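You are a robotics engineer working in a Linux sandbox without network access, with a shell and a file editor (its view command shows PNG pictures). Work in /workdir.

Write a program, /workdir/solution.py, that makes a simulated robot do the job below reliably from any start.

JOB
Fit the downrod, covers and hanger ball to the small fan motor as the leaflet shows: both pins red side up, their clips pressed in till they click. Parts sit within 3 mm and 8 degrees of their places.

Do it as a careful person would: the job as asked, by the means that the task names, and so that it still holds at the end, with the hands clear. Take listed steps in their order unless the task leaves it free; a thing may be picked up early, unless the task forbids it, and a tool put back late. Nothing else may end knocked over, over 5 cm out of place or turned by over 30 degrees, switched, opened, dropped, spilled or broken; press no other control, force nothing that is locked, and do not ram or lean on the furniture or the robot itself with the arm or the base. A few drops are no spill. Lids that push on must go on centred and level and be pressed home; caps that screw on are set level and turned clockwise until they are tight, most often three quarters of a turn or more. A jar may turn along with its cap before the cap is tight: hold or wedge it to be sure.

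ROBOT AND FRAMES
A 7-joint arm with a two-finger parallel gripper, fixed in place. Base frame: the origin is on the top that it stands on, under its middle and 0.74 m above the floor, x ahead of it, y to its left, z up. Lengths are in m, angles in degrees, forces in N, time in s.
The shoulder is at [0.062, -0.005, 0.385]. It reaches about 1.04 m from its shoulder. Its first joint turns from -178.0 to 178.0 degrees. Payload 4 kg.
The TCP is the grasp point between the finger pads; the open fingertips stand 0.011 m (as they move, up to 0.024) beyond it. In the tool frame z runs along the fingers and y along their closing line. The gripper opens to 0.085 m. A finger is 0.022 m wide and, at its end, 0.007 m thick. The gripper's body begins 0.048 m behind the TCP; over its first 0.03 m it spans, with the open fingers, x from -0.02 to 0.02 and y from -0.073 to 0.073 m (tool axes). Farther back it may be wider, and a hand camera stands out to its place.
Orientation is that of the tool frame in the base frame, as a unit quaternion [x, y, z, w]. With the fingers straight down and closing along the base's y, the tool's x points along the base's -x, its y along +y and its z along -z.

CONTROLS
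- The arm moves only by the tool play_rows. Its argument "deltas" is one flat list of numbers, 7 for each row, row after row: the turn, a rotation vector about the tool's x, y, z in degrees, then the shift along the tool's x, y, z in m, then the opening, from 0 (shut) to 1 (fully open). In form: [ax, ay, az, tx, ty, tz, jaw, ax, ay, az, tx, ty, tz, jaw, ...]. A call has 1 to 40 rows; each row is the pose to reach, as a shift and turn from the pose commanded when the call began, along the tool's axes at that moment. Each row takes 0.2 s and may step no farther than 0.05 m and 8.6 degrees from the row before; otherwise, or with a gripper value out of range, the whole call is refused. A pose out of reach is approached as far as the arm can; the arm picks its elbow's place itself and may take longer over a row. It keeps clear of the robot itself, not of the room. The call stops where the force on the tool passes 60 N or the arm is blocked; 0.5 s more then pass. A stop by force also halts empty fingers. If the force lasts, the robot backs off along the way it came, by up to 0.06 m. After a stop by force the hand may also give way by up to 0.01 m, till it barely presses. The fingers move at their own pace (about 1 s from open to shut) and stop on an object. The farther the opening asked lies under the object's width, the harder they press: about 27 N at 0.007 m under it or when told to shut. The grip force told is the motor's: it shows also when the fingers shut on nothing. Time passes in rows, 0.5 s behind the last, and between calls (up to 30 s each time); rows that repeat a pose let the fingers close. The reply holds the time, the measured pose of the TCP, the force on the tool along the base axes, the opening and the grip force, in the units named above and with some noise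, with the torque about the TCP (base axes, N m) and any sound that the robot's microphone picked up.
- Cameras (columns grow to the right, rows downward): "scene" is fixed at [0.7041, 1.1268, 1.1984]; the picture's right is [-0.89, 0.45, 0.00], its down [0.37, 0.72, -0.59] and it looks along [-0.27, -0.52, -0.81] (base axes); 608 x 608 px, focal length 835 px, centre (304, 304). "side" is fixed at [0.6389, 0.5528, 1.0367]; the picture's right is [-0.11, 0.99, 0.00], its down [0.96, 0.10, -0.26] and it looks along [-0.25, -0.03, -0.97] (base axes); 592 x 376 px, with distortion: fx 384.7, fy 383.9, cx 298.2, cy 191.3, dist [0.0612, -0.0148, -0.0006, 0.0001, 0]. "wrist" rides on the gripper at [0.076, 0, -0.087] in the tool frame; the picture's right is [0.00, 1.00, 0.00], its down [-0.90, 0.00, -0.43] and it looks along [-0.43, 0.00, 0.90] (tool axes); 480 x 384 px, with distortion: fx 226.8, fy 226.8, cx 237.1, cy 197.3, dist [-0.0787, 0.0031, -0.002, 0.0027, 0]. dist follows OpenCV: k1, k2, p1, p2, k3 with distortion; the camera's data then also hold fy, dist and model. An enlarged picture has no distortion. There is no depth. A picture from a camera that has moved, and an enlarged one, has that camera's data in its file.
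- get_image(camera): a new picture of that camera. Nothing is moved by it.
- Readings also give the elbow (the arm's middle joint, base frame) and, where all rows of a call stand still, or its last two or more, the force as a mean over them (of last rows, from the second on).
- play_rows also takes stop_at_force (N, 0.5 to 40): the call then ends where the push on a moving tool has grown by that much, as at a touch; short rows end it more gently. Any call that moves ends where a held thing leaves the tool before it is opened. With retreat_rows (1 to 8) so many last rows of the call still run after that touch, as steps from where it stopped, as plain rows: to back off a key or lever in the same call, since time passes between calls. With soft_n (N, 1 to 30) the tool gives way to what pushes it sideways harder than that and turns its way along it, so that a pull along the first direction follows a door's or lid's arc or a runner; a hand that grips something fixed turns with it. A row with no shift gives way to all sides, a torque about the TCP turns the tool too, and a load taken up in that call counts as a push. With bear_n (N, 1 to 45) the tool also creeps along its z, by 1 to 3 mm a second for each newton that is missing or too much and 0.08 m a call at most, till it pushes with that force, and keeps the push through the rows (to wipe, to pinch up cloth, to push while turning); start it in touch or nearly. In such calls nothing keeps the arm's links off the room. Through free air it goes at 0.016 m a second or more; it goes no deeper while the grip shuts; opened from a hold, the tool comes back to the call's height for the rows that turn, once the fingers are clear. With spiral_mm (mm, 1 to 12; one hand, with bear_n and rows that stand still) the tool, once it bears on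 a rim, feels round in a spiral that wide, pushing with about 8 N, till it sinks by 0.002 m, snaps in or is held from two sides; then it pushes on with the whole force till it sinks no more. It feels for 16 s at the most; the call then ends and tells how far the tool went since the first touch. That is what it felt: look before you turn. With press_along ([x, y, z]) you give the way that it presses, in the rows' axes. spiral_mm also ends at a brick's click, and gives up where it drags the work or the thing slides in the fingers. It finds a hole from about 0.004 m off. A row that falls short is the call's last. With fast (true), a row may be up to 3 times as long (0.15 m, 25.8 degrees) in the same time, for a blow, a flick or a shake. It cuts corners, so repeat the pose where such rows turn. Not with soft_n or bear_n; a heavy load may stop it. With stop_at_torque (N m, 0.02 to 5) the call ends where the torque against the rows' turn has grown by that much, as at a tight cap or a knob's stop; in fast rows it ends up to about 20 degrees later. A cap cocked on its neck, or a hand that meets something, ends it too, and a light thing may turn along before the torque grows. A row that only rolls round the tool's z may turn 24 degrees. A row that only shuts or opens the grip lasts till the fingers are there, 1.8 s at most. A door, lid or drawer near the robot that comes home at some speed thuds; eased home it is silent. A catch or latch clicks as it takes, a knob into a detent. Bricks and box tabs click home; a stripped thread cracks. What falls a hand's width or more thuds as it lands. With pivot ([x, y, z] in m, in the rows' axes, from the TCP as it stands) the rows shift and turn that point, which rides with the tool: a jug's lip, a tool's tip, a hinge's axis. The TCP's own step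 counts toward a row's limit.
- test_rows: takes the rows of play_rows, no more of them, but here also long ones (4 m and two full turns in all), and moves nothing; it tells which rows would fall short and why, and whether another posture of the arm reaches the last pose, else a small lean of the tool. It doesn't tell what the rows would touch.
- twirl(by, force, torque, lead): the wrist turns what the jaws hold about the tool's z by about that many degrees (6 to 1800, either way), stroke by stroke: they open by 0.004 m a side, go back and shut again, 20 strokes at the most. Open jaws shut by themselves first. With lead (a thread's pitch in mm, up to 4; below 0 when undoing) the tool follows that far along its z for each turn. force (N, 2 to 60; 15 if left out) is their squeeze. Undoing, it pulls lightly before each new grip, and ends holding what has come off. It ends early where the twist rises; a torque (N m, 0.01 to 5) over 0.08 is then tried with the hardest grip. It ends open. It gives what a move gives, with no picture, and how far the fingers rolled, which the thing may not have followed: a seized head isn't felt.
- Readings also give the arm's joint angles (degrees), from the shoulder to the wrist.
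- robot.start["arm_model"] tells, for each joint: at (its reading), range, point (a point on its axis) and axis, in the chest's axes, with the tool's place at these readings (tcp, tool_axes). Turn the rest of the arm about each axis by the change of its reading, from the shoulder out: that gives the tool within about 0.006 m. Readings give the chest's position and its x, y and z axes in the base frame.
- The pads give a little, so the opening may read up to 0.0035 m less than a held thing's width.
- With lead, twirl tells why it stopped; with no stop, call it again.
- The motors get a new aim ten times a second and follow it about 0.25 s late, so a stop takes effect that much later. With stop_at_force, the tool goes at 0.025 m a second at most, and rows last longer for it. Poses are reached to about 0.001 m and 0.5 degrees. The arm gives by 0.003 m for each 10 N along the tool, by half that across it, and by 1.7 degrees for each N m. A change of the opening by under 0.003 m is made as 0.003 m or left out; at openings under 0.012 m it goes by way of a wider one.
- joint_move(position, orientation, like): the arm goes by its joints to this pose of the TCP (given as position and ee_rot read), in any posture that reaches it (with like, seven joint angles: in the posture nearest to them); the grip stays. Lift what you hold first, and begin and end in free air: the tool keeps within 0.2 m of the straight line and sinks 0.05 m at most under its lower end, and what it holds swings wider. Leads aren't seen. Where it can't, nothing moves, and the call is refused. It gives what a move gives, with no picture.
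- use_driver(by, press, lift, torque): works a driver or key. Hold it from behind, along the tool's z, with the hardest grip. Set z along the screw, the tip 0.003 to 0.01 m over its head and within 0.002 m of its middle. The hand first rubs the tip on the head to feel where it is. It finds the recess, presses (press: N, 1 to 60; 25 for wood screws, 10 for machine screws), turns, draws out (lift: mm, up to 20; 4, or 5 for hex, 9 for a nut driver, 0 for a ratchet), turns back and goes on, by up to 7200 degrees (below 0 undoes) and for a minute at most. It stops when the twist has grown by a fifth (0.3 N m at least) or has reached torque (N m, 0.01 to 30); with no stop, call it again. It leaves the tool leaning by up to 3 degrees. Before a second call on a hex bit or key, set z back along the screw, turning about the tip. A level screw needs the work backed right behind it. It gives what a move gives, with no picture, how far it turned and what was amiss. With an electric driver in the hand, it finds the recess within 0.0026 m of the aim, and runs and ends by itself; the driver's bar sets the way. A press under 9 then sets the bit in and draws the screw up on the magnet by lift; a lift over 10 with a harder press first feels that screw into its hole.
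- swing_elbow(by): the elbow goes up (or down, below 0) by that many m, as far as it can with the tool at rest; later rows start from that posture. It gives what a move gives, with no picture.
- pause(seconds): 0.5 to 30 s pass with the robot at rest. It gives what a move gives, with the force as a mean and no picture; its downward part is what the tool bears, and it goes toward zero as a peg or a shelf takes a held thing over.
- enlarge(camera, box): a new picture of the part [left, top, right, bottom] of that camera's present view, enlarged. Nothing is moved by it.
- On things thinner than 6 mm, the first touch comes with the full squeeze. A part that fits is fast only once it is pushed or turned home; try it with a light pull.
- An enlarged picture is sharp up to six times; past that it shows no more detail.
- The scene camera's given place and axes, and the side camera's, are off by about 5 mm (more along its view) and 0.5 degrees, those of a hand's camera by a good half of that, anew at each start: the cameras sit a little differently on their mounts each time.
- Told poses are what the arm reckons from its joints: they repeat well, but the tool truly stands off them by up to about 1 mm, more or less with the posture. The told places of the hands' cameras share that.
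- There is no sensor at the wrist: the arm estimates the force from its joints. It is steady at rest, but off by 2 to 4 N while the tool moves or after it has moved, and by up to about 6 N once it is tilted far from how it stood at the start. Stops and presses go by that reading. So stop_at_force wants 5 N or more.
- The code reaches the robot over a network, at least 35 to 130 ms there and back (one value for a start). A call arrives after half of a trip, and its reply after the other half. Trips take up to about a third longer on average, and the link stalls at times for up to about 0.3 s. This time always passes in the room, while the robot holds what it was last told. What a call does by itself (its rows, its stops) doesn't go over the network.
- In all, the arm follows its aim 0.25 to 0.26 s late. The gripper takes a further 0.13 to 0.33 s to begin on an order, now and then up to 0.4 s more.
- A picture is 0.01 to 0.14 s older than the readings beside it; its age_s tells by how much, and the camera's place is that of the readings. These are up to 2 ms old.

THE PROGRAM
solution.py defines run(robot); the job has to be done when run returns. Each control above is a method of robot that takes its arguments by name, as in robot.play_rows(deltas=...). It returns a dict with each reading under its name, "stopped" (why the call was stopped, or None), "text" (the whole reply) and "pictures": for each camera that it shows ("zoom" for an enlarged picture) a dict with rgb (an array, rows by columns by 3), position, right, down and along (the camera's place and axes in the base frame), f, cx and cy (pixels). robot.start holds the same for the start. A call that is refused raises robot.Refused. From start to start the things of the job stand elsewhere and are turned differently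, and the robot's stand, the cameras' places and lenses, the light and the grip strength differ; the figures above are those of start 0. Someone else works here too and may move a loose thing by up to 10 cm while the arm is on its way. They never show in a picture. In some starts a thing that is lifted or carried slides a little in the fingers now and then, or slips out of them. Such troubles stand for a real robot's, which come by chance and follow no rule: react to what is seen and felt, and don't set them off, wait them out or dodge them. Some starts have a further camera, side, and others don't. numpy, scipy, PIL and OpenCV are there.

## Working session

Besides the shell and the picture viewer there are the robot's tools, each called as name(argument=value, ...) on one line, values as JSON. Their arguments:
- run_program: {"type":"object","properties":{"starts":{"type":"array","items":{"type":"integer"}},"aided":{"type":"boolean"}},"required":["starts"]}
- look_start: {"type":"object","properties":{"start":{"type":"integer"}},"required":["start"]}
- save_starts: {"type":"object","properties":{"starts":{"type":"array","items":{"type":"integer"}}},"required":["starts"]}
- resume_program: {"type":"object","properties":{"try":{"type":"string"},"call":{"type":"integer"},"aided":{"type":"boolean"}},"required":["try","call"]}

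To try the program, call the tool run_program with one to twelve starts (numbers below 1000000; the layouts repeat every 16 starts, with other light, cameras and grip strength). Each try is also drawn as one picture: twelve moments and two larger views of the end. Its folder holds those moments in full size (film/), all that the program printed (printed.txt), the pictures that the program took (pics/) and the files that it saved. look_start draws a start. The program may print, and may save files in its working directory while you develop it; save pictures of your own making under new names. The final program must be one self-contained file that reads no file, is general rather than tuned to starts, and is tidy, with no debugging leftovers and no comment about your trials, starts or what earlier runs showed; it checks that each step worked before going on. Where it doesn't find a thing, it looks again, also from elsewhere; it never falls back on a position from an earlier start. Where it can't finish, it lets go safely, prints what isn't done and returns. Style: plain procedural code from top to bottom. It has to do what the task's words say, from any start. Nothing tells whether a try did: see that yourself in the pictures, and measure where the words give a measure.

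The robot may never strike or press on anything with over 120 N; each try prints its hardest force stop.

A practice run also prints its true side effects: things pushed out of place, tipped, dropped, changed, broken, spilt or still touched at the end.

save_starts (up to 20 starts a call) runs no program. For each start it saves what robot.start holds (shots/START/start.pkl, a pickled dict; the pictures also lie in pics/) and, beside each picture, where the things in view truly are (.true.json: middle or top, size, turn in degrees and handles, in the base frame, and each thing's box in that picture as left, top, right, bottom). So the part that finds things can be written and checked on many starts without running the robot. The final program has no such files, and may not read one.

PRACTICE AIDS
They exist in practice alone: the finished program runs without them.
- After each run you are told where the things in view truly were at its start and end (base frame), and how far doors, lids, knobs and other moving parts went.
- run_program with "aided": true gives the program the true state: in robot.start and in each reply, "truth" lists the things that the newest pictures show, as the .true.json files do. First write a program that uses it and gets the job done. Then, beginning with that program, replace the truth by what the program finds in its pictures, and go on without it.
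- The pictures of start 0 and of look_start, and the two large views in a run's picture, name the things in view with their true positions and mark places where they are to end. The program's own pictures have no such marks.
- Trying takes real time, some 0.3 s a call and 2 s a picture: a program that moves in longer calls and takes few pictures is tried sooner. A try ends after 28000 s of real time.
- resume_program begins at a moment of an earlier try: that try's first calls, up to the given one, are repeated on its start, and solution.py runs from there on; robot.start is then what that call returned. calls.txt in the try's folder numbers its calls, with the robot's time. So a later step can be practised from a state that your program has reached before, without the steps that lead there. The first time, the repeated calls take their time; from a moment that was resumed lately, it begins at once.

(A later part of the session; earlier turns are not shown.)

```bash
cd /workdir && cat src/a_head.py src/b_shapes.py src/b_shapes2.py
```

```text
"""Fits the downrod, pins, clips, covers and hanger ball to the fan motor.

Lengths are in mm, angles in degrees, poses are 4 x 4 matrices in the base frame.
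The kit frame has its origin on the table under the motor's axis, x along the
coupling's cross hole towards the downrod's holder and y towards the leaflet.
Parts are measured by fitting their outlines to the edges in enlarged pictures.
"""
from itertools import islice, product

import cv2
import numpy as np
from scipy.linalg import block_diag
from scipy.spatial.transform import Rotation

X, Y, Z = np.eye(3)
FULL_OPENING = 85.0
BOARD_TOP = 9.0
ROD_HOLDER = (175, 65)
CLIP_BLOCKS = ((-145, -112), (-205, -112))
LOWER_HOLE = 107.0     # height of the coupling's cross hole
BALL_HOLE = 32.0       # height of the ball's cross hole over its foot
SLEEVE = 16.0          # outer radius of the coupling and of the ball's neck
PIN_LENGTH = 43.2      # from the head to the tip
PIN_HOLE = 36.55       # from the head to the hole for the clip
WIRE = 1.4

rig = {}      # the robot, its last reading, the pose last commanded, the cameras' corrections
things = {}   # what has been found, by name


class Trouble(Exception):
    """A step did not work."""


# ---------------------------------------------------------------- poses

def unit(v):
    return v / np.maximum(np.linalg.norm(v, axis=-1, keepdims=True), 1e-9)


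def shift(x, y=None, z=None):
    T = np.eye(4)
    T[:3, 3] = x if y is None else (x, y, z)
    return T


def turn(axis, degrees=1.0):
    T = np.eye(4)
    T[:3, :3] = cv2.Rodrigues(np.radians(degrees) * np.asarray(axis, float))[0]
    return T


def inverse(T):
    return np.linalg.inv(T)


def carry(T, points):
    return np.asarray(points, float) @ T[:3, :3].T + T[:3, 3]


def turn_vector(T):
    return Rotation.from_matrix(T[:3, :3]).as_rotvec(degrees=True)


def turned_about(T, point, rotation):
    return shift(point) @ rotation @ shift(-np.asarray(point)) @ T


def angle_between(a, b):
    return float(np.degrees(np.arccos(np.clip(unit(a) @ unit(b), -1, 1))))


def aligning(a, b):
    """The least turn that brings direction a onto b."""
    return turn(unit(np.cross(a, b)), angle_between(a, b))


def heading(v):
    return float(np.degrees(np.arctan2(v[1], v[0])))


def wrapped(degrees, period=360.0):
    return (degrees + period / 2) % period - period / 2


def apart(A, B):
    """Distance and angle between two poses."""
    D = inverse(A) @ B
    return float(np.linalg.norm(D[:3, 3])), float(np.linalg.norm(turn_vector(D)))


def hand_turn(azimuth, lean=0.0):
    """Fingers down with the camera towards the azimuth; the hand leans that way too, or away if lean < 0."""
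    return turn(Z, azimuth) @ turn(Y, lean) @ turn(X, 180)


# ---------------------------------------------------------------- shapes

def stroke(corners, pitch=1.0):
    """Points with tangents (rows of six) along a line through the corners."""
    corners, rows = np.asarray(corners, float), []
    for a, b in zip(corners, corners[1:]):
        count = max(1, round(np.linalg.norm(b - a) / pitch))
        rows += [np.r_[a + (b - a) * (k + 0.5) / count, unit(b - a)] for k in range(count)]
    return np.array(rows)


def circle(radius, z, count=48):
    a = np.linspace(0, 2 * np.pi, count, endpoint=False)
    return np.c_[radius * np.cos(a), radius * np.sin(a), np.full(count, z), -np.sin(a), np.cos(a), np.zeros(count)]


def rectangle(x0, x1, y0, y1, z, pitch=1.0):
    return stroke([(x0, y0, z), (x1, y0, z), (x1, y1, z), (x0, y1, z), (x0, y0, z)], pitch)


def moved(T, rows):
    return np.c_[carry(T, rows[:, :3]), rows[:, 3:] @ T[:3, :3].T]


def both_sides(rows):
    return np.vstack([rows, moved(turn(Z, 180), rows)])


def cross_hole(wall, radius, z):
    """The rims of a hole along x through a tube about z."""
    a = np.linspace(0, 2 * np.pi, 25)
    y = radius * np.cos(a)
    return both_sides(stroke(np.c_[np.sqrt(wall ** 2 - y ** 2), y, z + radius * np.sin(a)], 9))


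def box_distance(points, middle, half):
    over = np.abs(points - middle) - half
    return np.linalg.norm(np.maximum(over, 0), axis=-1) + np.minimum(over.max(axis=-1), 0)


def turned_shape(profile, rims, flanks, marks=(), pitch=2.0):
    """A part that is round about z.

    profile: its section as (radius, z) corners, anticlockwise; rims: the corners that show as circles;
    flanks: the sides, by their first corner, that show as silhouettes; marks: further edges."""
    profile = np.asarray(profile, float)
    radius, low, high = profile[:, 0].max(), profile[:, 1].min(), profile[:, 1].max()
    section = np.zeros((int(5 * (high - low)) + 21, int(5 * radius) + 11), np.uint8)
    cv2.fillPoly(section, [np.round(5 * (profile - [0, low - 2])).astype(np.int32)], 1)
    field = (cv2.distanceTransform(1 - section, cv2.DIST_L2, 5) - cv2.distanceTransform(section, cv2.DIST_L2, 5)) / 5

    def distance(points):
        r, z = np.hypot(points[..., 0], points[..., 1]), points[..., 2]
        r_in, z_in = np.minimum(r, radius + 1.8), np.clip(z, low - 1.8, high + 1.8)
        return field[(5 * (z_in - low + 2) + 0.5).astype(int), (5 * r_in + 0.5).astype(int)] + np.hypot(r - r_in, z - z_in)

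    flat = np.c_[profile, np.zeros(len(profile))]
    return dict(lines=np.vstack([circle(*profile[k], int(36 + profile[k, 0])) for k in rims] + list(marks)),
                flanks=np.vstack([stroke(flat[k:k + 2], pitch) for k in flanks]), axis=np.eye(4),
                distance=distance, solid=lambda points: distance(points) < -0.45,
                skin=np.vstack([circle(r, z, 12)[:, :3] for r, z in np.r_[profile, stroke(flat, 15)[:, :2]]]),
                bound=(np.array([0, 0, (low + high) / 2]), np.hypot(radius, (high - low) / 2)))


def block_shape(blocks, lines=np.zeros((0, 6)), pitch=7.0):
    """A part made of blocks, each (x0, x1, y0, y1, z0, z1), with the edges that show."""
    spans = np.sort(np.asarray(blocks, float).reshape(-1, 3, 2), axis=2)
    skin = []
    for span in spans:
        grid = np.stack(np.meshgrid(*[np.linspace(a, b, int((b - a) / pitch) + 2) for a, b in span]), -1).reshape(-1, 3)
        skin.append(grid[np.any((grid == span[:, 0]) | (grid == span[:, 1]), axis=1)])
    low, high = spans[:, :, 0].min(axis=0), spans[:, :, 1].max(axis=0)

    def solid(points):
        inside, (x, y, z) = np.zeros(points.shape[:-1], bool), np.moveaxis(points, -1, 0)
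        for (x0, x1), (y0, y1), (z0, z1) in spans + [0.45, -0.45]:
            inside |= (x > x0) & (x < x1) & (y > y0) & (y < y1) & (z > z0) & (z < z1)
        return inside

    return dict(lines=lines, solid=solid, skin=np.vstack(skin), bound=((low + high) / 2, np.linalg.norm(high - low) / 2),
                distance=lambda points: np.min([box_distance(points, s.mean(axis=1), np.ptp(s, axis=1) / 2) for s in spans], axis=0))


def edges_from(shape, eye):
    """Points and tangents of a shape's edges and of its silhouette as seen from the eye."""
    rows = [shape["lines"]]
    if "flanks" in shape:
        e = carry(inverse(shape["axis"]), eye)
        r, z, _, dr, dz, _ = shape["flanks"].T
        cosine = (r + dr / dz * (e[2] - z)) / max(np.hypot(e[0], e[1]), 1e-6)
        r, z, dr, dz, cosine = (v[np.abs(cosine) < 0.97] for v in (r, z, dr, dz, cosine))
        for side in (-1, 1):
            a = np.arctan2(e[1], e[0]) + side * np.arccos(cosine)
            points = np.c_[r * np.cos(a), r * np.sin(a), z]
            normals = np.c_[dz * np.cos(a), dz * np.sin(a), -dr]
            rows.append(moved(shape["axis"], np.c_[points, unit(np.cross(normals, e - points))]))
    rows = np.vstack(rows)
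    return rows[:, :3], rows[:, 3:]


def fingertip(width):
    """How far the fingertips stand beyond the TCP at this opening."""
    return float(np.sqrt(57.15 ** 2 - (width / 2 - 5.7) ** 2) - 32.4)


def hand_shape(width):
    width = round(2 * width) / 2
    if ("hand", width) not in rig:
        half, tip = width / 2, fingertip(width)
        blocks = [(-20, 20, -42, 42, -85, -48), (-39, 39, -39, 39, -190, -82), (-60, -37, -15, 15, -120, -79),
                  (62, 98, -14, 14, -116, -80), (39, 62, -8, 8, -128, -100), (39, 77, -46, 46, -180, -135)]
        for s in (-1, 1):
            blocks += [(-11, 11, s * half, s * (half + 6.6), tip - 37.5, tip),
                       (-7, 7, s * (half + 6), s * (half + 13.3), tip - 44, tip - 5.5),
                       (-13, 13, s * (half + 2), s * (half + 31), tip - 56, tip - 43)]
            for k in (0.2, 0.5, 0.8):
                inner, outer, z = np.array([half + 4, half + 33, tip - 54]) * (1 - k) + k * np.array([7, 57 + 0.4 * half, -66])
                blocks += [(-19.5, 19.5, s * inner, s * (inner + 20), z - 9, z + 5), (-11, 11, s * inner, s * outer, z - 9, z + 5)]
        rig["hand", width] = block_shape(blocks, pitch=9.0)
    return rig["hand", width]


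def fingers_shape(width):
    """The edges of the fingers that the wrist camera sees."""
    half, tip, lines = width / 2 + 0.1, fingertip(width), []
    for s in (-1, 1):
        inner, outer = s * (half + 1.6), s * (half + 6.65)
        lines += [stroke([(x, y, tip - 36.5), (x, y, tip - 4)]) for x, y in ((11, inner), (11, outer), (-11, s * half))]
        lines += [stroke([(x, inner, z), (x, outer, z)], 0.3)[2:-2] for x, z in ((11, tip - 37.45), (10.1, tip - 0.9))]
        lines.append(stroke([(6.8, s * (half + 13.7), tip - 30), (6.8, s * (half + 13.7), tip - 12)]))
        lines.append(stroke([(6.8, s * (half + 8), tip - 5.65), (6.8, s * (half + 10.5), tip - 5.65)], 0.3))
    return dict(hand_shape(width), lines=np.vstack(lines))


def motor_shape():
    return turned_shape(
        [(0, 9), (90, 9), (105, 30), (105, 52), (98, 66), (80, 76), (50, 81), (28, 82), (28, 84), (16, 84),
         (16, 123), (13.7, 123), (11.2, 120), (11.2, 91), (0, 91)], rims=(8, 10, 11, 12), flanks=(9,), pitch=1.2,
        marks=[both_sides(rectangle(16.5, 26.5, -1.5, 1.5, 84.2, 0.5)), cross_hole(16, 3.35, LOWER_HOLE)])


def board_shape():
    return block_shape([(-360, 360, -190, 130, 0, BOARD_TOP)], rectangle(-360, 360, -190, 130, BOARD_TOP, 6), pitch=50)


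def holders_shape():
    """The rod's holder, the clips' blocks and the two pin rests, in the kit frame."""
    x, y = ROD_HOLDER
    blocks = [(x - a, x + a, y - b, y + b, BOARD_TOP, 33) for a, b in ((19, 7), (17, 12), (12, 17), (7, 19))]
    blocks += [(x - 12, x + 12, y - 12, y + 12, BOARD_TOP, 24) for x, y in CLIP_BLOCKS]
    for y in (-42, -124):
        blocks += [(159, 171, y - 9, y + 9, BOARD_TOP, 25), (191, 199, y - 4, y + 4, BOARD_TOP, 17)]
    return block_shape(blocks, pitch=20)


def rod_shape():
    line = [stroke([(10.75, y, 24), (10.75, y, 128)], 2.5) for y in (-0.8, 0.8)]
    return turned_shape([(8.4, 0), (10.65, 0), (10.65, 151.6), (10.4, 152), (8.4, 152)], rims=(1, 3, 4), flanks=(1,),
                        marks=[both_sides(np.vstack(line)), cross_hole(10.65, 3.35, 16), cross_hole(10.65, 3.35, 136)])


def cover_shape():
    return turned_shape([(41, 0), (43.2, 0), (41.2, 8), (40.2, 18), (39.2, 35), (37.2, 52), (32.7, 62), (18, 62), (18, 79.5),
                         (13.55, 88), (11.6, 88), (11.6, 62), (14, 58), (30, 58), (35, 35)],
                        rims=(1, 6, 9, 10), flanks=(1, 2, 3, 4, 5, 7, 8))


def ring_shape():
    return turned_shape([(20.5, 0), (29, 0), (29, 10), (20.5, 10), (18.7, 8), (18.7, 2)],
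                        rims=(0, 1, 2, 3, 4, 5), flanks=(1,), pitch=1.0)


def canopy_shape():
    return turned_shape([(19, 0), (27.05, 0), (27.05, 13), (39.5, 20), (51, 30), (56.4, 41), (60.15, 52), (58.7, 52), (53, 41),
                         (47, 31.5), (37, 22.5), (26, 15), (24, 3), (19, 2)], rims=(1, 6, 13), flanks=(1, 2, 3, 4, 5))


def ball_shape():
    return turned_shape([(11.2, 0), (16.7, 0), (21, 8), (23.1, 18.8), (16, 18.8), (16, 50.2), (15, 51.2), (6.9, 51.2),
                         (6.9, 48), (11.2, 48)], rims=(3, 6, 7), flanks=(1, 2, 4), pitch=1.2,
                        marks=[both_sides(rectangle(8.1, 14.3, -1.6, 1.6, 51.4, 0.5)), cross_hole(16, 3.3, BALL_HOLE)])


def pin_shape():
    """Origin where the shank leaves the head; the shank runs along -x and the red face looks along z."""
    shank = turned_shape([(0, -PIN_LENGTH), (1.3, -PIN_LENGTH), (3, -39.4), (3, 0), (0, 0)], rims=(1,), flanks=(1, 2), pitch=0.8)
    axis, a = turn(Y, 90), np.linspace(0, 2 * np.pi, 25)
    hole = stroke(np.c_[1.62 * np.cos(a) - PIN_HOLE, 1.62 * np.sin(a), np.sqrt(9 - (1.62 * np.sin(a)) ** 2)], 9)
    head = block_shape([(0, 11, -6, 6, -7, 7)], pitch=6)
    corners = np.array([(x, y, z) for x in (0.27, 10.7) for y in (-5.75, 5.75) for z in (-6.75, 6.75)])
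    edges = [stroke([corners[i], corners[i + k]], 0.8)[1:-1] for k in (1, 2, 4) for i in range(8) if not i & k]
    lines = [moved(axis, shank["lines"][::3]), hole, moved(turn(X, 180), hole), *edges,
             rectangle(0.78, 10.2, -5.25, 5.25, 7.1, 0.6)]
    return dict(lines=np.vstack(lines), flanks=shank["flanks"], axis=axis, bound=(np.array([-16.0, 0, 0]), 29.0),
                solid=lambda points: head["solid"](points) | shank["solid"](points @ axis[:3, :3]),
                distance=lambda points: np.minimum(head["distance"](points), shank["distance"](points @ axis[:3, :3])),
                skin=np.vstack([head["skin"], carry(axis, shank["skin"][::3])]))


def clip_shape():
    """Origin at the tip of the straight leg; the loop stands along z and bulges along y."""
    course = [(0, 0), (0, 24.3), (-1.2, 27.5), (-3, 30.2), (-3.4, 33.8), (-2.8, 37.5), (0, 39.8), (3.6, 40.6), (6.9, 39.5),
              (9.4, 37), (9.8, 34), (8.8, 29.3), (6.9, 24), (1.8, 14.4), (2.2, 12.8), (4.5, 10), (4.2, 6.5), (7.2, 0)]
    wire = stroke([(0, y, z) for y, z in course], 0.6)
    return dict(block_shape([(-0.7, 0.7, -4, 10.5, 0, 41.3)], wire), wire=True, solid=lambda points: points[..., 0] > np.inf)


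SHAPES = dict(motor=motor_shape(), board=board_shape(), holders=holders_shape(), rod=rod_shape(), cover=cover_shape(),
              ring=ring_shape(), canopy=canopy_shape(), ball=ball_shape(), pin=pin_shape(), clip=clip_shape())
```

```bash
cd /workdir && cat src/c_vision.py
```

```text
# ---------------------------------------------------------------- fitting outlines to pictures

def doubt(body, spread, axes=np.eye(4)):
    """Takes the body's pose as known but for this spread along and about the axes, which are given in its own frame."""
    R, p = axes[:3, :3], axes[:3, 3]
    motions = np.block([[R, np.radians(np.cross(p, R.T)).T], [np.zeros((3, 3)), R]]) * spread
    body.update(prior=body["T"].copy(), trust=inverse(motions @ motions.T))
    return body


def estimate(T, spread, shape=None, held=False):
    """A pose that fitting may improve. That of a held thing is given in the tool frame."""
    return doubt(dict(T=T.copy(), shape=shape, held=held), spread)


def rely_on(body, slack):
    """Takes the last fit as what is known of the pose from now on, with some slack."""
    body.update(prior=body["T"].copy(), trust=inverse(body["scatter"] + np.diag(np.square(slack))))


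def camera_pose(picture):
    T = shift(1000 * np.asarray(picture["position"]))
    axes = np.column_stack([picture["right"], picture["down"], picture["along"]])
    T[:3, :3] = Rotation.from_matrix(axes).as_matrix()
    return T


def make_view(picture, camera):
    """An undistorted picture with all that is needed to project into it."""
    f, cx, cy = picture["f"], picture["cx"] - 0.5, picture["cy"] - 0.5
    rgb = np.ascontiguousarray(picture["rgb"], np.uint8)
    if picture.get("dist") is not None:
        lens = np.array([[f, 0, cx], [0, picture.get("fy", f), cy], [0, 0, 1]])
        rgb = cv2.undistort(rgb, lens, np.asarray(picture["dist"], float), None,
                            np.array([[f, 0, cx], [0, f, cy], [0, 0, 1]]))
    soft = cv2.GaussianBlur(np.sqrt(rgb.astype(np.float32) + 8), (0, 0), 0.8)
    gx, gy = (cv2.Scharr(soft, -1, i, 1 - i) / 32 for i in (1, 0))
    told = camera_pose(picture)
    return dict(camera=camera, rgb=rgb, gx=gx, gy=gy, f=f, centre=np.array([cx, cy]), told=told,
                grain=max(0.03, 2.5 * float(np.percentile(np.linalg.norm(gx, axis=2), 40))),
                lens=rig["lens"][camera], drift=estimate(rig["drift"], [0.7] * 3 + [0.07] * 3), links=links(rig["joints"], 14),
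                tool=told @ inverse(rig["mount"]) if camera == "wrist" else rig["tool"].copy(), width=rig["width"])


def true_tool(view):
    """Where the tool stood; the drift is what the arm's own reckoning is off by."""
    return view["tool"] @ view["drift"]["T"]


def eye_pose(view):
    return (true_tool(view) @ rig["mount"] if view["camera"] == "wrist" else view["told"]) @ view["lens"]["T"]


def project(view, points):
    local = carry(inverse(eye_pose(view)), points)
    return view["f"] * local[..., :2] / np.maximum(local[..., 2:], 1.0) + view["centre"]


def on_plane(view, pixels, height):
    """Where the rays through these pixels meet a level plane."""
    eye = eye_pose(view)
    flat = (np.asarray(pixels, float) - view["centre"]) / view["f"]
    rays = flat @ eye[:3, :2].T + eye[:3, 2]
    return eye[:3, 3] + rays * (height - eye[2, 3]) / np.minimum(rays[..., 2:], -1e-3)


def in_picture(view, pixels, border=2):
    rows, columns = view["rgb"].shape[:2]
    return np.all((pixels >= border) & (pixels <= np.array([columns, rows]) - 1 - border), axis=-1)


def sample(image, pixels):
    """Bilinear samples at a two-dimensional array of pixels."""
    return cv2.remap(image, pixels.astype(np.float32), None, cv2.INTER_LINEAR)


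def placed(body, view):
    return true_tool(view) @ body["T"] if body["held"] else body["T"]


def hidden(points, eye, shape, T):
    """Which points a shape standing at T hides from the eye."""
    back = inverse(T)
    points = carry(back, points)
    sight = carry(back, eye) - points
    rays = unit(sight)
    middle, radius = shape["bound"]
    nearest = np.sum((middle - points) * rays, axis=1)
    half = np.sqrt(np.maximum(radius ** 2 + nearest ** 2 - np.sum((middle - points) ** 2, axis=1), 0))
    first, last = np.maximum(nearest - half, 0.5), np.minimum(nearest + half, np.linalg.norm(sight, axis=1) - 25)
    meets = np.flatnonzero((half > 0) & (last > first))
    steps = first[meets, None] + (last - first)[meets, None] * np.linspace(0, 1, 70) ** 1.3
    covered = np.zeros(len(points), bool)
    covered[meets] = shape["solid"](points[meets, None] + steps[..., None] * rays[meets, None]).any(axis=1)
    return covered


def in_sight(view, points, bodies):
    """The indices of the points that lie in the picture and that neither the robot nor these bodies hide."""
    eye = eye_pose(view)[:3, 3]
    seen = np.flatnonzero(in_picture(view, project(view, points)))
    if view["camera"] == "scene":
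        off_ray = np.cross(unit(points[seen] - eye)[:, None], view["links"] - eye)
        nearer = np.linalg.norm(view["links"] - eye, axis=1) < np.linalg.norm(points[seen] - eye, axis=1)[:, None]
        seen = seen[~np.any(nearer & (np.linalg.norm(off_ray, axis=2) < 50), axis=1)]
    for shape, pose in [(b["shape"], placed(b, view)) for b in bodies] + [(hand_shape(view["width"]), true_tool(view))]:
        seen = seen[~hidden(points[seen], eye, shape, pose)]
    return seen


def outline(view, body, others=()):
    """Points and tangents, in the body's frame, of the edges that the view should show."""
    T = placed(body, view)
    points, tangents = edges_from(body["shape"], carry(inverse(T), eye_pose(view)[:3, 3]))
    seen = in_sight(view, carry(T, points), [body] + [other for other in others if other is not body])
    return points[seen], tangents[seen]


def pixels_and_normals(view, body, points, tangents):
    T = placed(body, view)
    pixels = project(view, carry(T, points))
    along = unit(project(view, carry(T, points + 0.1 * tangents)) - pixels)
    return pixels, along[:, ::-1] * [1, -1]


def pixels_per_mm(view, body):
    return view["f"] / np.linalg.norm(carry(placed(body, view), body["shape"]["bound"][0]) - eye_pose(view)[:3, 3])


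def sides(view, body):
    """How many pixels beside the outline its edges lie: a wire has two."""
    half = WIRE / 2 * pixels_per_mm(view, body)
    return (-half, half) if "wire" in body["shape"] else (0.0,)


def edge_strength(view, pixels, normals, offsets):
    """Contrast across the outline, at these offsets along each normal, in units of the picture's grain."""
    total = 0
    for aside in (-1.2, 0, 1.2):
        spots = (pixels + aside * normals[:, ::-1] * [-1, 1])[:, None] + offsets[:, None] * normals[:, None]
        total = total + sample(view["gx"], spots) * normals[:, :1, None] + sample(view["gy"], spots) * normals[:, 1:, None]
    return np.linalg.norm(total, axis=2) / (3 * view["grain"])


def nearest_edges(view, body, pixels, normals, reach):
    """For each outline point the offset of the likeliest edge within reach, and how clear it is (0 to 1)."""
    offsets, halves = np.arange(-np.ceil(reach) - 1, np.ceil(reach) + 2), sides(view, body)
    strength = np.prod([edge_strength(view, pixels, normals, offsets + h) for h in halves], axis=0) ** (1 / len(halves))
    before, here, after = strength[:, :-2], strength[:, 1:-1], strength[:, 2:]
    clear = np.where((here >= before) & (here > after), here ** 2 / (here ** 2 + 2.5), 0)
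    best = np.argmax(clear * here ** 0.3 * np.exp(-(offsets[1:-1] / reach) ** 2), axis=1)
    a, b, c, clear = (v[np.arange(len(best)), best] for v in (before, here, after, clear))
    return offsets[1:-1][best] + np.clip((c - a) / np.maximum(4 * b - 2 * a - 2 * c, 1e-6), -0.5, 0.5), clear


def support(view, body, others=(), reach=1.6):
    """The share of the body's outline in sight that lies on edges of the picture, and the share that is in sight."""
    points, tangents = outline(view, body, others)
    if len(points) < 12:
        return 0.0, 0.0
    offsets, clear = nearest_edges(view, body, *pixels_and_normals(view, body, points, tangents), reach)
    return float(np.mean(clear * (np.abs(offsets) <= reach))), min(1.0, len(points) / len(body["shape"]["lines"]))


def edge_maps(view):
    """For twelve directions, how clearly an edge crosses each near every pixel."""
    if "maps" not in view:
        xx, xy, yy = (np.sum(view[a] * view[b], axis=2) for a, b in (("gx", "gx"), ("gx", "gy"), ("gy", "gy")))
        energy = xx + yy
        sharp = energy / (energy + 0.6 * cv2.dilate(energy, np.ones((3, 3))) + 5 * view["grain"] ** 2) / (energy + 1e-9)
        view["maps"] = []
        for a in np.arange(12) * np.pi / 12:
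            c, s = float(np.cos(a)), float(np.sin(a))
            along = c * c * xx + 2 * c * s * xy + s * s * yy
            response = 1.6 * sharp * along * (along / (energy + 1e-9)) ** 4
            view["maps"].append(cv2.GaussianBlur(cv2.dilate(response, np.ones((2, 2))), (0, 0), 1.0))
    return view["maps"]


def shift_scores(view, pixels, normals, reach):
    """How well an outline lies on the edges when shifted by each step up to reach pixels."""
    maps, (rows, columns) = edge_maps(view), view["rgb"].shape[:2]
    score = np.zeros((2 * reach + 1,) * 2, np.float32)
    bins = np.round(np.arctan2(normals[:, 1], normals[:, 0]) / np.pi * 12).astype(int) % 12
    for k, (u, v) in zip(bins.tolist(), (np.floor(pixels + 1).astype(int) - reach).tolist()):
        window = maps[k][max(v, 0):max(v + 2 * reach + 1, 0), max(u, 0):max(u + 2 * reach + 1, 0)]
        if window.size and u < columns and v < rows:
            score[max(-v, 0):max(-v, 0) + window.shape[0], max(-u, 0):max(-u, 0) + window.shape[1]] += window
    return score / len(pixels)


def best_shift(view, body, pixels, normals, reach):
    reach = int(np.ceil(reach))
    score = sum(shift_scores(view, pixels + half * normals, normals, reach) for half in sides(view, body))
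    steps = np.arange(-reach, reach + 1) / reach
    row, column = np.unravel_index(np.argmax(score * (1 - 0.1 * (steps ** 2 + steps[:, None] ** 2))), score.shape)
    return np.array([column - reach, row - reach], float)


def solve(matches, unknowns, tolerance):
    """Moves the unknown poses so that the matched outline points fall on their edges."""
    where = {id(u): slice(6 * i, 6 * i + 6) for i, u in enumerate(unknowns)}
    for _ in range(3):
        errors = [inverse(u["prior"]) @ u["T"] for u in unknowns]
        H = block_diag(*[u["trust"] for u in unknowns])
        g = H @ np.concatenate([np.r_[E[:3, 3], turn_vector(E)] for E in errors])
        for view, body, points, normals, targets, clear in matches:
            T = inverse(eye_pose(view)) @ placed(body, view)
            local = carry(T, points)
            flat = local[:, :2] / local[:, 2:]
            miss = np.sum((view["f"] * flat + view["centre"] - targets) * normals, axis=1)
            pull = view["f"] / local[:, 2:] * np.c_[normals, -np.sum(flat * normals, axis=1)]
            J = np.zeros((len(points), len(g)))
            to_tool = inverse(true_tool(view)) @ eye_pose(view)
            drifts = int(body["held"]) - int(view["camera"] == "wrist")
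            for u, way, at in ((body, pull @ T[:3, :3], points), (view["lens"], -pull, local),
                               (view["drift"], drifts * pull @ to_tool[:3, :3].T, carry(to_tool, local))):
                if id(u) in where:
                    J[:, where[id(u)]] = np.c_[way, np.radians(np.cross(at, way))]
            noise = 0.3 ** 2 + (0.1 * pixels_per_mm(view, body)) ** 2
            weight = clear / (1 + (miss / tolerance) ** 2) ** 2 * 16 / (len(points) + 40) / noise
            H += J.T @ (J * weight[:, None])
            g += J.T @ (miss * weight)
        scatter = inverse(H)
        step = -scatter @ g
        for u in unknowns:
            part = where[id(u)]
            u.update(T=u["T"] @ shift(step[part][:3]) @ turn(step[part][3:]), scatter=scatter[part, part])


def fit(pairs, unknowns, search=0.0, others=(), reaches=(9, 6, 4, 2.5, 2)):
    """Fits the unknowns to pairs of a view and a body, after a coarse search over so many mm.

    Returns each pair's support and share in sight."""
    for step, reach in enumerate(([None] if search else []) + list(reaches)):
        if step % 2 == 0 or search and step == 1:
            outlines = [(view, body, *outline(view, body, others)) for view, body in pairs]
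        matches = []
        for view, body, points, tangents in outlines:
            if len(points) >= 12:
                pixels, normals = pixels_and_normals(view, body, points, tangents)
                if reach is None:
                    jump, clear = best_shift(view, body, pixels, normals, search * pixels_per_mm(view, body)), 0.5
                else:
                    offsets, clear = nearest_edges(view, body, pixels, normals, reach)
                    jump = offsets[:, None] * normals
                matches.append((view, body, points, normals, pixels + jump, clear))
        solve(matches, unknowns, 0.7 * (reach or 1e3))
    return np.array([support(view, body, others) for view, body in pairs])
```

```bash
cd /workdir && cat src/d_arm.py
```

```text
# ---------------------------------------------------------------- the arm's postures and clearance

def chain(joints):
    """The tool's pose, and each joint's point and axis, at these joint angles."""
    arm, T = rig["arm"], np.eye(4)
    points, axes = [], []
    for point, axis, change in zip(arm["points"], arm["axes"], joints - arm["at"]):
        points.append(carry(T, point))
        axes.append(T[:3, :3] @ axis)
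        step = turn(axis, change)
        step[:3, 3] = point - step[:3, :3] @ point
        T = T @ step
    return T @ arm["tool"], np.array(points), np.array(axes)


def beyond_range(joints, margin):
    low, high = rig["arm"]["range"].T
    return joints - np.clip(joints, low + margin, high - margin)


def settle(goal, joints, limits=1.0):
    """Joint angles near the given ones that reach the goal, elbow up and off the joints' ends; None if there are none."""
    for _ in range(40):
        T, points, axes = chain(joints)
        miss = np.r_[T[:3, 3] - goal[:3, 3], 5 * turn_vector(T @ inverse(goal))]
        over = beyond_range(joints, np.array([25, 15, 25, 6, 25, 10, 25]))
        J = np.vstack([np.radians(np.cross(axes, T[:3, 3] - points)).T, 5 * axes.T,
                       0.02 * np.eye(7)[2], 0.1 * limits * np.diag(over != 0), 0.03 * np.eye(7)])
        step = np.linalg.lstsq(J, -np.r_[miss, 0.02 * joints[2], 0.1 * limits * over, np.zeros(7)], rcond=None)[0]
        joints = joints + step * min(1.0, 20 / (np.abs(step).max() + 1e-9))
        if np.abs(step).max() < 0.3:
            break
    return joints if np.linalg.norm(miss) < 4 and not (limits and beyond_range(joints, 2.5).any()) else None


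def stretch(T):
    """How far the wrist is from the shoulder with the tool at T."""
    return float(np.linalg.norm(carry(T, rig["arm"]["wrist"]) - rig["arm"]["points"][1]))


def in_reach(T, spare=6.0):
    return 0.37 * rig["arm"]["span"] < stretch(T) < rig["arm"]["span"] - spare


def postures(goal, near):
    """The postures that reach the goal, the easiest first."""
    if not in_reach(goal, 2.0):
        return []
    outward = heading(carry(goal, rig["arm"]["wrist"]) - rig["arm"]["points"][0])
    plain = settle(goal, np.array([outward, 40, 0, 80, 5, 50, wrapped(heading(goal[:3, 0]) - outward)]), limits=0)
    if plain is None:
        return []
    found = []
    for seed in (wrapped(plain), wrapped(plain * [1, 1, 1, 1, 1, -1, 1] + [0, 0, 0, 0, 180, 0, 180])):
        others = [seed - 360 * np.sign(seed[k]) * np.eye(7)[k] for k in (4, 6) if abs(seed[k]) > 150]
        found += [q for q in (settle(goal, s) for s in [seed] + others) if q is not None and arm_clearance(q) > 0]
    return sorted(found, key=lambda q: 2 * abs(q[2]) + 0.4 * abs(q[4]) + 0.6 * np.abs(q - near).max())


def kit():
    return things["motor"]["T"]


def room_clearance(points):
    """How far points of the kit frame are from the leaflet's stand and from the wall behind it."""
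    x, y, z = points.T
    leaflet = np.max([np.abs(x) - 265, z - 270, 0.87 * (140 - y) + 0.5 * z], axis=0)
    return np.minimum(leaflet, 470 - y)


def clearance(points, without=()):
    """The least distance from these points to what stands on the table."""
    if "motor" not in things:
        return float(points[:, 2].min() - 240)
    least = room_clearance(carry(inverse(kit()), points)).min()
    if "table" not in without:
        least = min(least, points[:, 2].min())
    for name, thing in things.items():
        if name not in without and not thing["held"]:
            middle, radius = thing["shape"]["bound"]
            near = points[np.linalg.norm(points - carry(thing["T"], middle), axis=1) < radius + max(least, 0)]
            if len(near):
                least = min(least, thing["shape"]["distance"](carry(inverse(thing["T"]), near)).min())
    return float(least)


def links(joints, count):
    """Points along the middle of the upper arm, the forearm and the wrist."""
    T, points, _ = chain(joints)
    corners = [points[1], points[3], points[5], carry(T, [0, 0, -180])]
    return np.vstack([np.linspace(a, b, count) for a, b in zip(corners, corners[1:])])


def arm_clearance(joints):
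    return clearance(links(joints, 6)) - 50


def hand_points(width):
    """Points all over the hand and what it holds, in the tool frame."""
    load = [carry(t["T"], t["shape"]["skin"]) for t in things.values() if t["held"]]
    return np.vstack([hand_shape(width)["skin"]] + load)


# ---------------------------------------------------------------- moving

def take_reading(reply):
    T = shift(1000 * np.asarray(reply["position"]))
    T[:3, :3] = Rotation.from_quat(reply["ee_rot"]).as_matrix()
    rig.update(tool=T, width=1000 * reply["width"], joints=np.array(reply["joint angles"], float),
               force=np.array(reply["force"], float), still=False)
    rig["heard"] = rig.get("heard", "") + str(reply.get("heard") or "")
    return reply


def set_up(robot):
    start, model = robot.start, robot.start["arm_model"]
    things.clear()
    rig.clear()
    take_reading(start)
    chest = shift(1000 * np.asarray(start["chest position"]))
    chest[:3, :3] = np.transpose(start["chest axes"])
    tool = shift(1000 * np.asarray(model["tcp"]))
    tool[:3, :3] = Rotation.from_matrix(np.transpose(model["tool_axes"])).as_matrix()
    tool = chest @ tool
    points = carry(chest, 1000 * np.asarray(model["point"]))
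    rig["arm"] = dict(points=points, axes=unit(np.asarray(model["axis"]) @ chest[:3, :3].T), tool=tool,
                      at=np.array(model["at"]), range=np.array(model["range"]), wrist=carry(inverse(tool), points[5]),
                      span=np.linalg.norm(points[3] - points[1]) + np.linalg.norm(points[5] - points[3]))
    rig.update(robot=robot, aim=tool.copy(), opening=FULL_OPENING, drift=np.eye(4), still=True,
               cameras=start["pictures"], mount=inverse(tool) @ camera_pose(start["pictures"]["wrist"]),
               lens=dict(wrist=estimate(np.eye(4), [3, 3, 4, 0.3, 0.3, 0.3]),
                         scene=estimate(np.eye(4), [5, 5, 10, 0.5, 0.5, 0.5])))


def rows_through(goals, pace, dwell):
    """Rows that lead from the commanded pose straight through the goals, at pace mm a row."""
    rows, last = [], rig["aim"]
    for goal in goals:
        D = inverse(last) @ goal
        count = int(max(np.linalg.norm(D[:3, 3]) / pace, np.linalg.norm(turn_vector(D)) / min(7.0, 2 * pace))) + 1
        for k in range(1, count + 1):
            row = inverse(rig["aim"]) @ last @ shift(D[:3, 3] * k / count) @ turn(turn_vector(D), k / count)
            rows.append([*turn_vector(row), *row[:3, 3] / 1000, min(1.0, rig["opening"] / FULL_OPENING)])
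        last = goal
    return [float(v) for row in rows + rows[-1:] * dwell for v in row]


def glide(*goals, pace=25.0, dwell=0, **how):
    """Moves in straight lines through the goals. Returns why the move stopped early, or None."""
    while len(deltas := rows_through(goals, pace, dwell)) > 7 * 40 and pace < 38:
        pace *= 1.25
    reply = take_reading(rig["robot"].play_rows(deltas=deltas, **how))
    distance, angle = apart(rig["tool"], goals[-1])
    lost = reply["stopped"] or "bear_n" in how or "soft_n" in how or distance > 10 or angle > 4
    rig["aim"] = (rig["tool"] if lost else goals[-1]).copy()
    return reply["stopped"]


def set_jaws(opening):
    rig["opening"] = float(np.clip(opening, 0, FULL_OPENING))
    glide(rig["aim"])


def raised(T, height):
    """T lifted by so much, and drawn in or pushed out as far as the arm's reach asks."""
    T = shift(0, 0, height) @ T
    outward = unit((carry(T, rig["arm"]["wrist"]) - rig["arm"]["points"][1]) * [1, 1, 0])
    for _ in range(20 if height else 0):
        if not in_reach(T):
            T = shift(outward * (5 if stretch(T) < 0.6 * rig["arm"]["span"] else -5)) @ T
    return T


def swing_is_clear(first, last, points, room):
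    """Whether turning all joints evenly from one posture to the other keeps clear and near the straight line."""
    path = np.linspace(first, last, int(np.abs(last - first).max() / 3) + 4)
    poses = [chain(q)[0] for q in path]
    track = np.array([T[:3, 3] for T in poses])
    line = np.linspace(track[0], track[-1], 20)
    if np.linalg.norm(track[:, None] - line, axis=2).min(axis=1).max() > 170:
        return False
    if track[:, 2].min() < min(track[0, 2], track[-1, 2]) - 40:
        return False
    return all(clearance(carry(T, points)) > room and arm_clearance(q) > 0 for T, q in zip(poses, path))


def routes(goal):
    """Ways to the goal: a pose to rise to, then the poses and postures to swing through."""
    here, joints, points = rig["aim"], rig["joints"], hand_points(rig["width"])
    ends = postures(goal, joints)
    for hops in (1, 2, 3):
        for end in ends:
            for level in (0, 100, 160, 220, 280, 340, 400):
                first, last = (raised(T, max(0.0, level - T[2, 3])) for T in (here, goal))
                a, b = joints if level <= here[2, 3] else settle_near(first, joints), settle(last, end)
                if a is None or b is None:
                    continue
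                stops = list(np.linspace(a, b, hops + 1))
                if all(swing_is_clear(p, q, points, 18) for p, q in zip(stops, stops[1:])):
                    yield first, [(chain(q)[0], q) for q in stops[1:-1]] + [(last, b)]
                    break


def settle_near(goal, joints):
    """The posture in which a short straight move from these joint angles ends."""
    for _ in range(12):
        T, points, axes = chain(joints)
        miss = np.r_[T[:3, 3] - goal[:3, 3], 5 * turn_vector(T @ inverse(goal))]
        J = np.vstack([np.radians(np.cross(axes, T[:3, 3] - points)).T, 5 * axes.T, 0.3 * np.eye(7)])
        step = np.linalg.lstsq(J, -np.r_[miss, np.zeros(7)], rcond=None)[0]
        joints = joints + step * min(1.0, 12 / (np.abs(step).max() + 1e-9))
    return joints if np.linalg.norm(miss) < 5 else None


def swing(T, joints):
    take_reading(rig["robot"].joint_move(position=(T[:3, 3] / 1000).tolist(), like=joints.tolist(),
                                         orientation=Rotation.from_matrix(T[:3, :3]).as_quat().tolist()))
    rig.update(aim=T.copy() if apart(rig["tool"], T)[0] < 5 else rig["tool"].copy(), drift=np.eye(4))


def travel(goal):
    """Goes to the goal over everything that stands on the table."""
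    for first, hops in routes(goal):
        if apart(first, rig["aim"])[0] > 1:
            glide(shift(0, 0, 0.4 * (first[2, 3] - rig["aim"][2, 3])) @ rig["aim"], first)
        try:
            for T, joints in hops:
                swing(T, joints)
        except rig["robot"].Refused:
            if apart(first, rig["aim"])[0] > 20:
                return travel(goal)
            continue
        if apart(goal, rig["aim"])[0] > 1:
            glide(raised(goal, 0.4 * (rig["aim"][2, 3] - goal[2, 3])), goal)
        if apart(goal, rig["tool"])[0] < 6:
            return None
        break
    raise Trouble("the arm found no clear way")


# ---------------------------------------------------------------- taking pictures

def come_to_rest():
    if not rig["still"]:
        take_reading(rig["robot"].pause(seconds=0.6))
        rig["still"] = True


def snapshot(camera):
    come_to_rest()
    return make_view(rig["robot"].get_image(camera=camera)["pictures"][camera], camera)


def enlargement(camera, point, size):
    """The enlarged picture that takes in about size mm around a point."""
    come_to_rest()
    whole = rig["cameras"][camera]
    told = rig["tool"] @ rig["mount"] if camera == "wrist" else camera_pose(whole)
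    local = carry(inverse(told @ rig["lens"][camera]["T"]), point)
    flat = np.clip(local[:2] / max(local[2], 1.0), -1.3, 1.3)
    bend = whole["dist"][0] if whole.get("dist") is not None else 0.0
    frame = np.array(whole["rgb"].shape[1::-1], float)
    half = frame / 2 * np.clip(size * whole["f"] / max(local[2], 1.0) / frame[1], 1 / 6, 0.8)
    middle = np.clip(whole["f"] * flat * (1 + bend * flat @ flat) + [whole["cx"], whole["cy"]], half, frame - half)
    box = [int(v) for v in np.round(np.r_[middle - half, middle + half])]
    return rig["robot"].enlarge(camera=camera, box=box)["pictures"]["zoom"]


def close_up(camera, point, size):
    view = make_view(enlargement(camera, point, size), camera)
    if camera == "wrist":
        rig["tool"] = view["tool"].copy()
    return view


def mosaic(camera, points, size):
    """One sharp view, put together from the enlargements around these points."""
    pictures = [enlargement(camera, point, size) for point in points]
    f = float(np.median([p["f"] for p in pictures]))
    spans = np.array([(np.array([(0, 0), p["rgb"].shape[1::-1]]) - [p["cx"], p["cy"]]) * f / p["f"] for p in pictures])
    corner = spans[:, 0].min(axis=0)
    frame = tuple(np.ceil(spans[:, 1].max(axis=0) - corner).astype(int).tolist())
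    total, weights = 0.0, 1e-9
    for picture, (start, _) in zip(pictures, spans):
        k = f / picture["f"]
        into = np.c_[k * np.eye(2), start - corner + (k - 1) / 2]
        ramps = [np.minimum(np.arange(n), np.arange(n)[::-1]).clip(0, 40) ** 2 + 1.0 for n in picture["rgb"].shape[:2]]
        weight = cv2.warpAffine(np.outer(*ramps).astype(np.float32), into, frame)[..., None] + 1e-6
        total = total + weight * cv2.warpAffine(np.ascontiguousarray(picture["rgb"]), into, frame, borderMode=cv2.BORDER_REPLICATE)
        weights = weights + weight
    return make_view(dict(pictures[0], rgb=total / weights + 0.5, f=f, cx=-corner[0], cy=-corner[1]), camera)


def looking_at(point, azimuth, lean, distance):
    """The tool's pose that puts the point in the middle of the wrist picture."""
    return shift(point) @ hand_turn(azimuth, lean) @ shift(-carry(rig["mount"], [0, 0, distance]))


def can_stand(T, room, width=None, without=()):
    points = carry(T, hand_points(rig["width"] if width is None else width))
    return in_reach(T) and clearance(points, without) > room and bool(postures(T, rig["joints"]))


def look_from(point, azimuth, lean, distance):
    """Brings the wrist camera to look at the point, as nearly from the given side as the arm and the room allow."""
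    options = [(abs(a) / 3 + abs(b) + c / 3, a, b, c) for a in range(-180, 180, 15)
               for b in range(-50, 41, 10) for c in (0, 30, 70, 120, 180) if abs(lean + b) <= 56]
    for _, a, b, c in sorted(options):
        T = looking_at(point, azimuth + a, lean + b, distance + c)
        if can_stand(T, 22):
            return travel(T)
    raise Trouble("the camera can't be brought there")
```

```bash
cd /workdir && cat src/e_plan.py src/f_grip.py src/g_search.py
```

```text
# ---------------------------------------------------------------- choosing grips

def kind(name):
    return name.split()[0]


def grip(rotation, point, across, depth, width, opening, cost=0.0, skew=0.0):
    """A way to hold a part: the point, in the part's frame, lies so far across the pads and so deep between them.

    With a skew the hand comes down rolled about the part's x, and the part rolls into line as the jaws shut."""
    T = shift(point) @ rotation @ shift(-across, 0, depth - fingertip(width))
    return dict(T=T, onto=turned_about(T, point, turn(X, skew)), point=np.array(point, float),
                width=width, opening=opening, cost=cost)


def pin_grips():
    """By two faces of the head, the pads ending flush with it; or by the shank, from the side of the tip."""
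    ways = []
    for roll, side in product((0, 90, 180, 270), (1, -1)):
        for lean, depth, skew in product((-35, -25, -12, 0, 10, 18, 25, 35, 50), (3, 1.5, 0, -1.5, -3), (0, -14, 14, -26, 26)):
            flush = 11 - (5 - depth * np.sin(np.radians(lean))) / np.cos(np.radians(lean))
            ways.append(grip(turn(X, roll) @ hand_turn(90 - 90 * side, side * lean), (5.5, 0, 0), -side * flush * (lean >= 0),
                             depth, 14 if roll % 180 else 12, 24, abs(lean) / 4 - 4 * depth + 3 * abs(skew), skew))
        for lean, low in product((-35, -45, -55), (-2.5, -1.5)):
            ways.append(grip(turn(X, roll) @ hand_turn(90 - 90 * side, side * lean), (-21, 0, low), -11 * side, 0, 6, 20, 60 + low))
    return ways


def clip_grips():
    """By the faces of the loop, with a corner of the pads, from the side to which it bulges."""
    ways = []
    for side, lean, y, z in product((1, -1), (0, 12, 25, 32, 40), (-6, -2, 1, 2.5, 3.5, 4.5, 5.5), (27, 29, 31, 33)):
        way = grip(hand_turn(90 * side, side * lean), (0, y, z), -11 * side, 0, WIRE, 13)
        across, _, along = carry(inverse(way["T"]), SHAPES["clip"]["lines"][:, :3]).T
        ways.append(dict(way, cost=40 - np.sum((np.abs(across) < 11) & (along < fingertip(WIRE)))))
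    return ways


def grips(part):
    """The ways to hold a part, the best first."""
    around, steep = range(0, 360, 15), (-55, -45, -35, 35)
    if part == "rod":
        ways = [grip(hand_turn(a, lean), (0, 0, 136), 0, 12, 21.3, 40, abs(lean) + abs(wrapped(a, 180)) / 3)
                for a in around for lean in (0, -12, -24)]
        ways += [grip(hand_turn(a, lean), (0, 0, 136), 0, 0, 21.3, 40, 90) for a in around for lean in steep]
    elif part == "ball":
        ways = [grip(hand_turn(a, lean), (0, 0, 41), 0, 11, 32, 50, abs(lean)) for a in around for lean in (0, -12, -24)]
        ways += [grip(hand_turn(a, lean), (0, 0, 39), 0, 6, 32, 50, 40 + abs(lean)) for a in around for lean in steep]
    elif part == "cover":
        ways = [grip(hand_turn(a, lean), (0, 0, 74.5), -4, 8, 36, 56, abs(lean + 42)) for a in around for lean in (-42, -50)]
    elif part == "ring":
        ways = [grip(hand_turn(a, lean), (0, 0, 2), -10.5, 0.5, 58, 76, abs(lean + 44)) for a in around for lean in (-44, -52)]
    elif part == "canopy":
        ways = [grip(turn(Z, a) @ turn(Y, 20) @ hand_turn(side, lean), carry(turn(Z, a), (57, 0, 45)), 0, 7, 2, 18, abs(lean))
                for a in around for side in (90, 270) for lean in (0, -15)]
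    elif part == "clip":
        ways = clip_grips()
    else:
        ways = pin_grips()
    return sorted(ways, key=lambda way: way["cost"])


def rests(part):
    """How a part may be laid down to take it anew: first as it is needed, then in a way that leads to that."""
    if part == "pin":
        return [shift(0, 0, 6.95) @ turn(Y, -7.4), shift(0, 0, 11) @ turn(Y, 90)]
    return [np.eye(4)]


def hand_room(T, width, without):
    return clearance(carry(T, hand_shape(width)["skin"]), without)


def points_down(T):
    return T[2, 2] < -0.45


def awkwardness(T):
    found = postures(T, rig["joints"])
    return min((abs(q[2]) + 0.15 * abs(q[4]) + 0.15 * abs(q[6]) + 2 * max(0, 25 - q[3]) for q in found), default=np.inf)


def cost_of_taking(name, way, T):
    """How awkward it is for the open hand to come down on the part at T; infinite if it can't."""
    clear = (points_down(T) and in_reach(T) and in_reach(shift(0, 0, 45) @ T)
             and min(hand_room(T, w, [name]) for w in (way["width"], way["opening"])) > 1.0
             and hand_room(T, way["opening"], [name, "board"]) > 2.5
             and all(hand_room(shift(0, 0, h) @ T, way["opening"], [name]) > 4 for h in (15, 30, 45)))
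    return way["cost"] + awkwardness(T) if clear else np.inf


def cheapest(options, cost, tries):
    """The first few options whose cost is finite, as pairs of cost and option, the cheapest first."""
    rated = ((c, option) for option in options if np.isfinite(c := cost(option)))
    return sorted(islice(rated, tries), key=lambda pair: pair[0])


def cost_of_fitting(name, way, goal, known):
    """How awkward it is to bring the part through the goal's poses with this grip; infinite if it can't be done."""
    extra, poses = goal
    tools = [pose @ way["T"] for pose in poses]
    key = tuple(np.round(tools[0].ravel(), 2))
    if key not in known:
        clear = all(points_down(T) and in_reach(T) and hand_room(T, way["width"], [name]) > 0.3 for T in tools)
        known[key] = max(awkwardness(T) for T in tools) if clear else np.inf
    return extra + known[key]


def free_spots(name):
    """Open places on the board, in easy reach, the roomiest first."""
    spots = []
    for x, y in product(range(-320, 321, 20), range(-140, 81, 20)):
        spot = carry(kit(), [x, y, BOARD_TOP])
        room = clearance(spot[None] + [0, 0, 12], [name, "board", "table"])
        far = np.linalg.norm((spot - rig["arm"]["points"][0])[:2]) / rig["arm"]["span"]
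        if room > things[name]["shape"]["bound"][1] + 8:
            way_there = np.linalg.norm(spot - things[name]["T"][:3, 3])
            spots.append((min(room, 90) - 300 * max(0, abs(far - 0.72) - 0.1) - 0.05 * way_there, spot))
    apart_spots = []
    for _, spot in sorted(spots, key=lambda pair: -pair[0]):
        if all(np.linalg.norm(spot - other) > 55 for other in apart_spots):
            apart_spots.append(spot)
    return apart_spots


def clears_floor(rest, way):
    T = rest @ way["T"]
    return points_down(T) and carry(T, hand_shape(way["width"])["skin"])[:, 2].min() > 1.0


def plan_taking(name, goals):
    """A grip and the goal that it leads to; or, failing that, a grip and a place to lay the part down first.

    A goal is a cost and a list of poses."""
    pose, shape, ways, known = things[name]["T"], things[name]["shape"], grips(kind(name)), {}

    def best_goal(way):
        if "goal" not in way:
            way["goal"] = min(((cost_of_fitting(name, way, goal, known), goal[1]) for goal in goals), key=lambda pair: pair[0])
        return way["goal"]

    def taking(at, rest, tries):
        """The grips that can take the part at a pose and then fit it or, given a rest, lay it down so."""
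        def cost(way):
            if not points_down(at @ way["onto"]) or rest is not None and not clears_floor(rest, way):
                return np.inf
            onward = best_goal(way)[0] if rest is None else 0.0
            return onward + cost_of_taking(name, way, at @ way["onto"]) if np.isfinite(onward) else np.inf
        return cheapest(ways, cost, tries)

    for _, way in taking(pose, None, 24):
        return way, best_goal(way)[1], None
    lying = rests(kind(name)) + [shift(0, 0, -carry(pose, shape["skin"])[:, 2].min()) @ pose]
    for rest, next_rest in zip(lying, [None] + lying):
        firsts = taking(pose, rest, 40)
        for spot in free_spots(name)[:8] if firsts else []:
            plans = []
            for yaw in range(0, 360, 20):
                place = turn(Z, yaw) @ rest
                place = shift(spot - carry(place, shape["bound"][0]) * [1, 1, 0]) @ place
                for cost, (first, way) in cheapest(firsts, lambda f: cost_of_taking(name, f[1], place @ f[1]["T"]), 1):
                    plans += [(first + cost + onward, way, place) for onward, _ in taking(place, next_rest, 1)]
            if plans:
                _, way, place = min(plans, key=lambda plan: plan[0])
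                return way, None, place
    raise Trouble(f"the {name} lies where the hand can't take it")


# ---------------------------------------------------------------- measuring at the hand

def neighbours(point, within=150):
    return [t for n, t in things.items() if t["held"] or n in ("board", "holders")
            or np.linalg.norm(t["T"][:3, 3] - point) < within + t["shape"]["bound"][1]]


def middle_of(name):
    thing = things[name]
    return carry(tool_now() @ thing["T"] if thing["held"] else thing["T"], thing["shape"]["bound"][0])


def tool_now():
    return rig["tool"] @ rig["drift"]


def doubt(body, spread):
    body.update(prior=body["T"].copy(), spread=np.array(spread, float))
    return body


def observe(point, size, names, free, search=3.0):
    """Refits the free things, and the arm's drift, to a wrist and a scene picture of the named things."""
    wrist = close_up("wrist", point, size)
    scene = close_up("scene", point, size)
    scene.update(drift=wrist["drift"])
    others = neighbours(point)
    unknowns = [doubt(things[n], spread) for n, spread in free.items()]
    unknowns += [wrist["drift"], doubt(rig["lens"]["scene"], [0.6, 0.6, 2, 0.02, 0.02, 0.1])]
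    pairs = [(view, things[n]) for view in (wrist, scene) for n in names]
    found = fit(pairs, unknowns, search, others)
    rig["drift"] = wrist["drift"]["T"]
    log("observe", names, np.round(found, 2), "drift", pose_text(rig["drift"]))
    for n in free:
        log("    ", n, "change", pose_text(inverse(things[n]["prior"]) @ things[n]["T"]), "now", pose_text(in_kit(tool_now() @ things[n]["T"] if things[n]["held"] else things[n]["T"])))
    return dict(zip(names, found))


def tool_for(name, pose):
    """What to command so that the held part comes to this pose."""
    return pose @ inverse(things[name]["T"]) @ inverse(rig["drift"])


def pose_of(name):
    return tool_now() @ things[name]["T"] if things[name]["held"] else things[name]["T"]


def pick(name, way):
    thing = things[name]
    size = 2.3 * thing["shape"]["bound"][1] if name != "rod" else 110
    set_jaws(way["opening"])
    travel(shift(0, 0, 45) @ thing["T"] @ way["onto"])
    observe(middle_of(name), size, [name], {name: [1, 1, 0.5, 1, 1, 1]})
    T = thing["T"] @ way["onto"] @ inverse(rig["drift"])
    glide(shift(0, 0, 15) @ T)
    glide(T, pace=3, stop_at_force=8)
    set_jaws(0)
    thing.update(T=inverse(way["T"]), held=True, way=way)
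    observe(middle_of(name), size, [name], {name: [1, 1, 1, 2, 2, 2]})
    glide(shift(0, 0, 45) @ rig["aim"], pace=10)
    observe(middle_of(name), size, [name], {name: [1, 1, 1, 2, 2, 2]})


def let_go(name, opening=None, back=40):
    thing = things[name]
    thing.update(T=pose_of(name), held=False)
    set_jaws(opening or thing["way"]["opening"])
    if back:
        glide(rig["aim"] @ shift(0, 0, -back), pace=12)


# ---------------------------------------------------------------- finding the kit

def kit_from_colour(views):
    """The pose at which the green board, with the motor standing on it, best matches the views."""
    pitch, axis = 6.0, np.arange(-1250.0, 1251.0, 6.0)
    x, y = np.meshgrid(axis, axis)
    layers = []
    for height in (BOARD_TOP, 45.0):
        green = np.zeros(x.shape, np.float32)
        for view in views:
            pixels = project(view, np.dstack([x, y, np.full(x.shape, height)]))
            r, g, b = np.moveaxis(sample(view["rgb"], pixels).astype(np.float32) + 3, -1, 0)
            green += np.where((g > 1.12 * r) & (g > 1.18 * b), 1.0, -0.3) * in_picture(view, pixels) * (r + g + b > 15)
        layers.append(np.clip(green, -0.3, 1))
    u, v = np.meshgrid(*[np.arange(-75, 76) * pitch] * 2)
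    motor = cv2.filter2D(layers[1], -1, -2 * (np.hypot(u, v) < 98).astype(np.float32))
    best = (-np.inf, None)
    for yaw in range(0, 360, 3):
        outside = SHAPES["board"]["distance"](carry(turn(Z, -yaw), np.dstack([u, v, np.full(u.shape, BOARD_TOP)])))
        pattern = np.where(outside <= 0, np.hypot(u, v) > 150, -1.5 * (outside < 40)).astype(np.float32)
        _, score, _, (column, row) = cv2.minMaxLoc(cv2.filter2D(layers[0], -1, pattern) + motor)
        if score > best[0]:
            best = score, shift(axis[column], axis[row], 0) @ turn(Z, yaw)
    return best[1]
```

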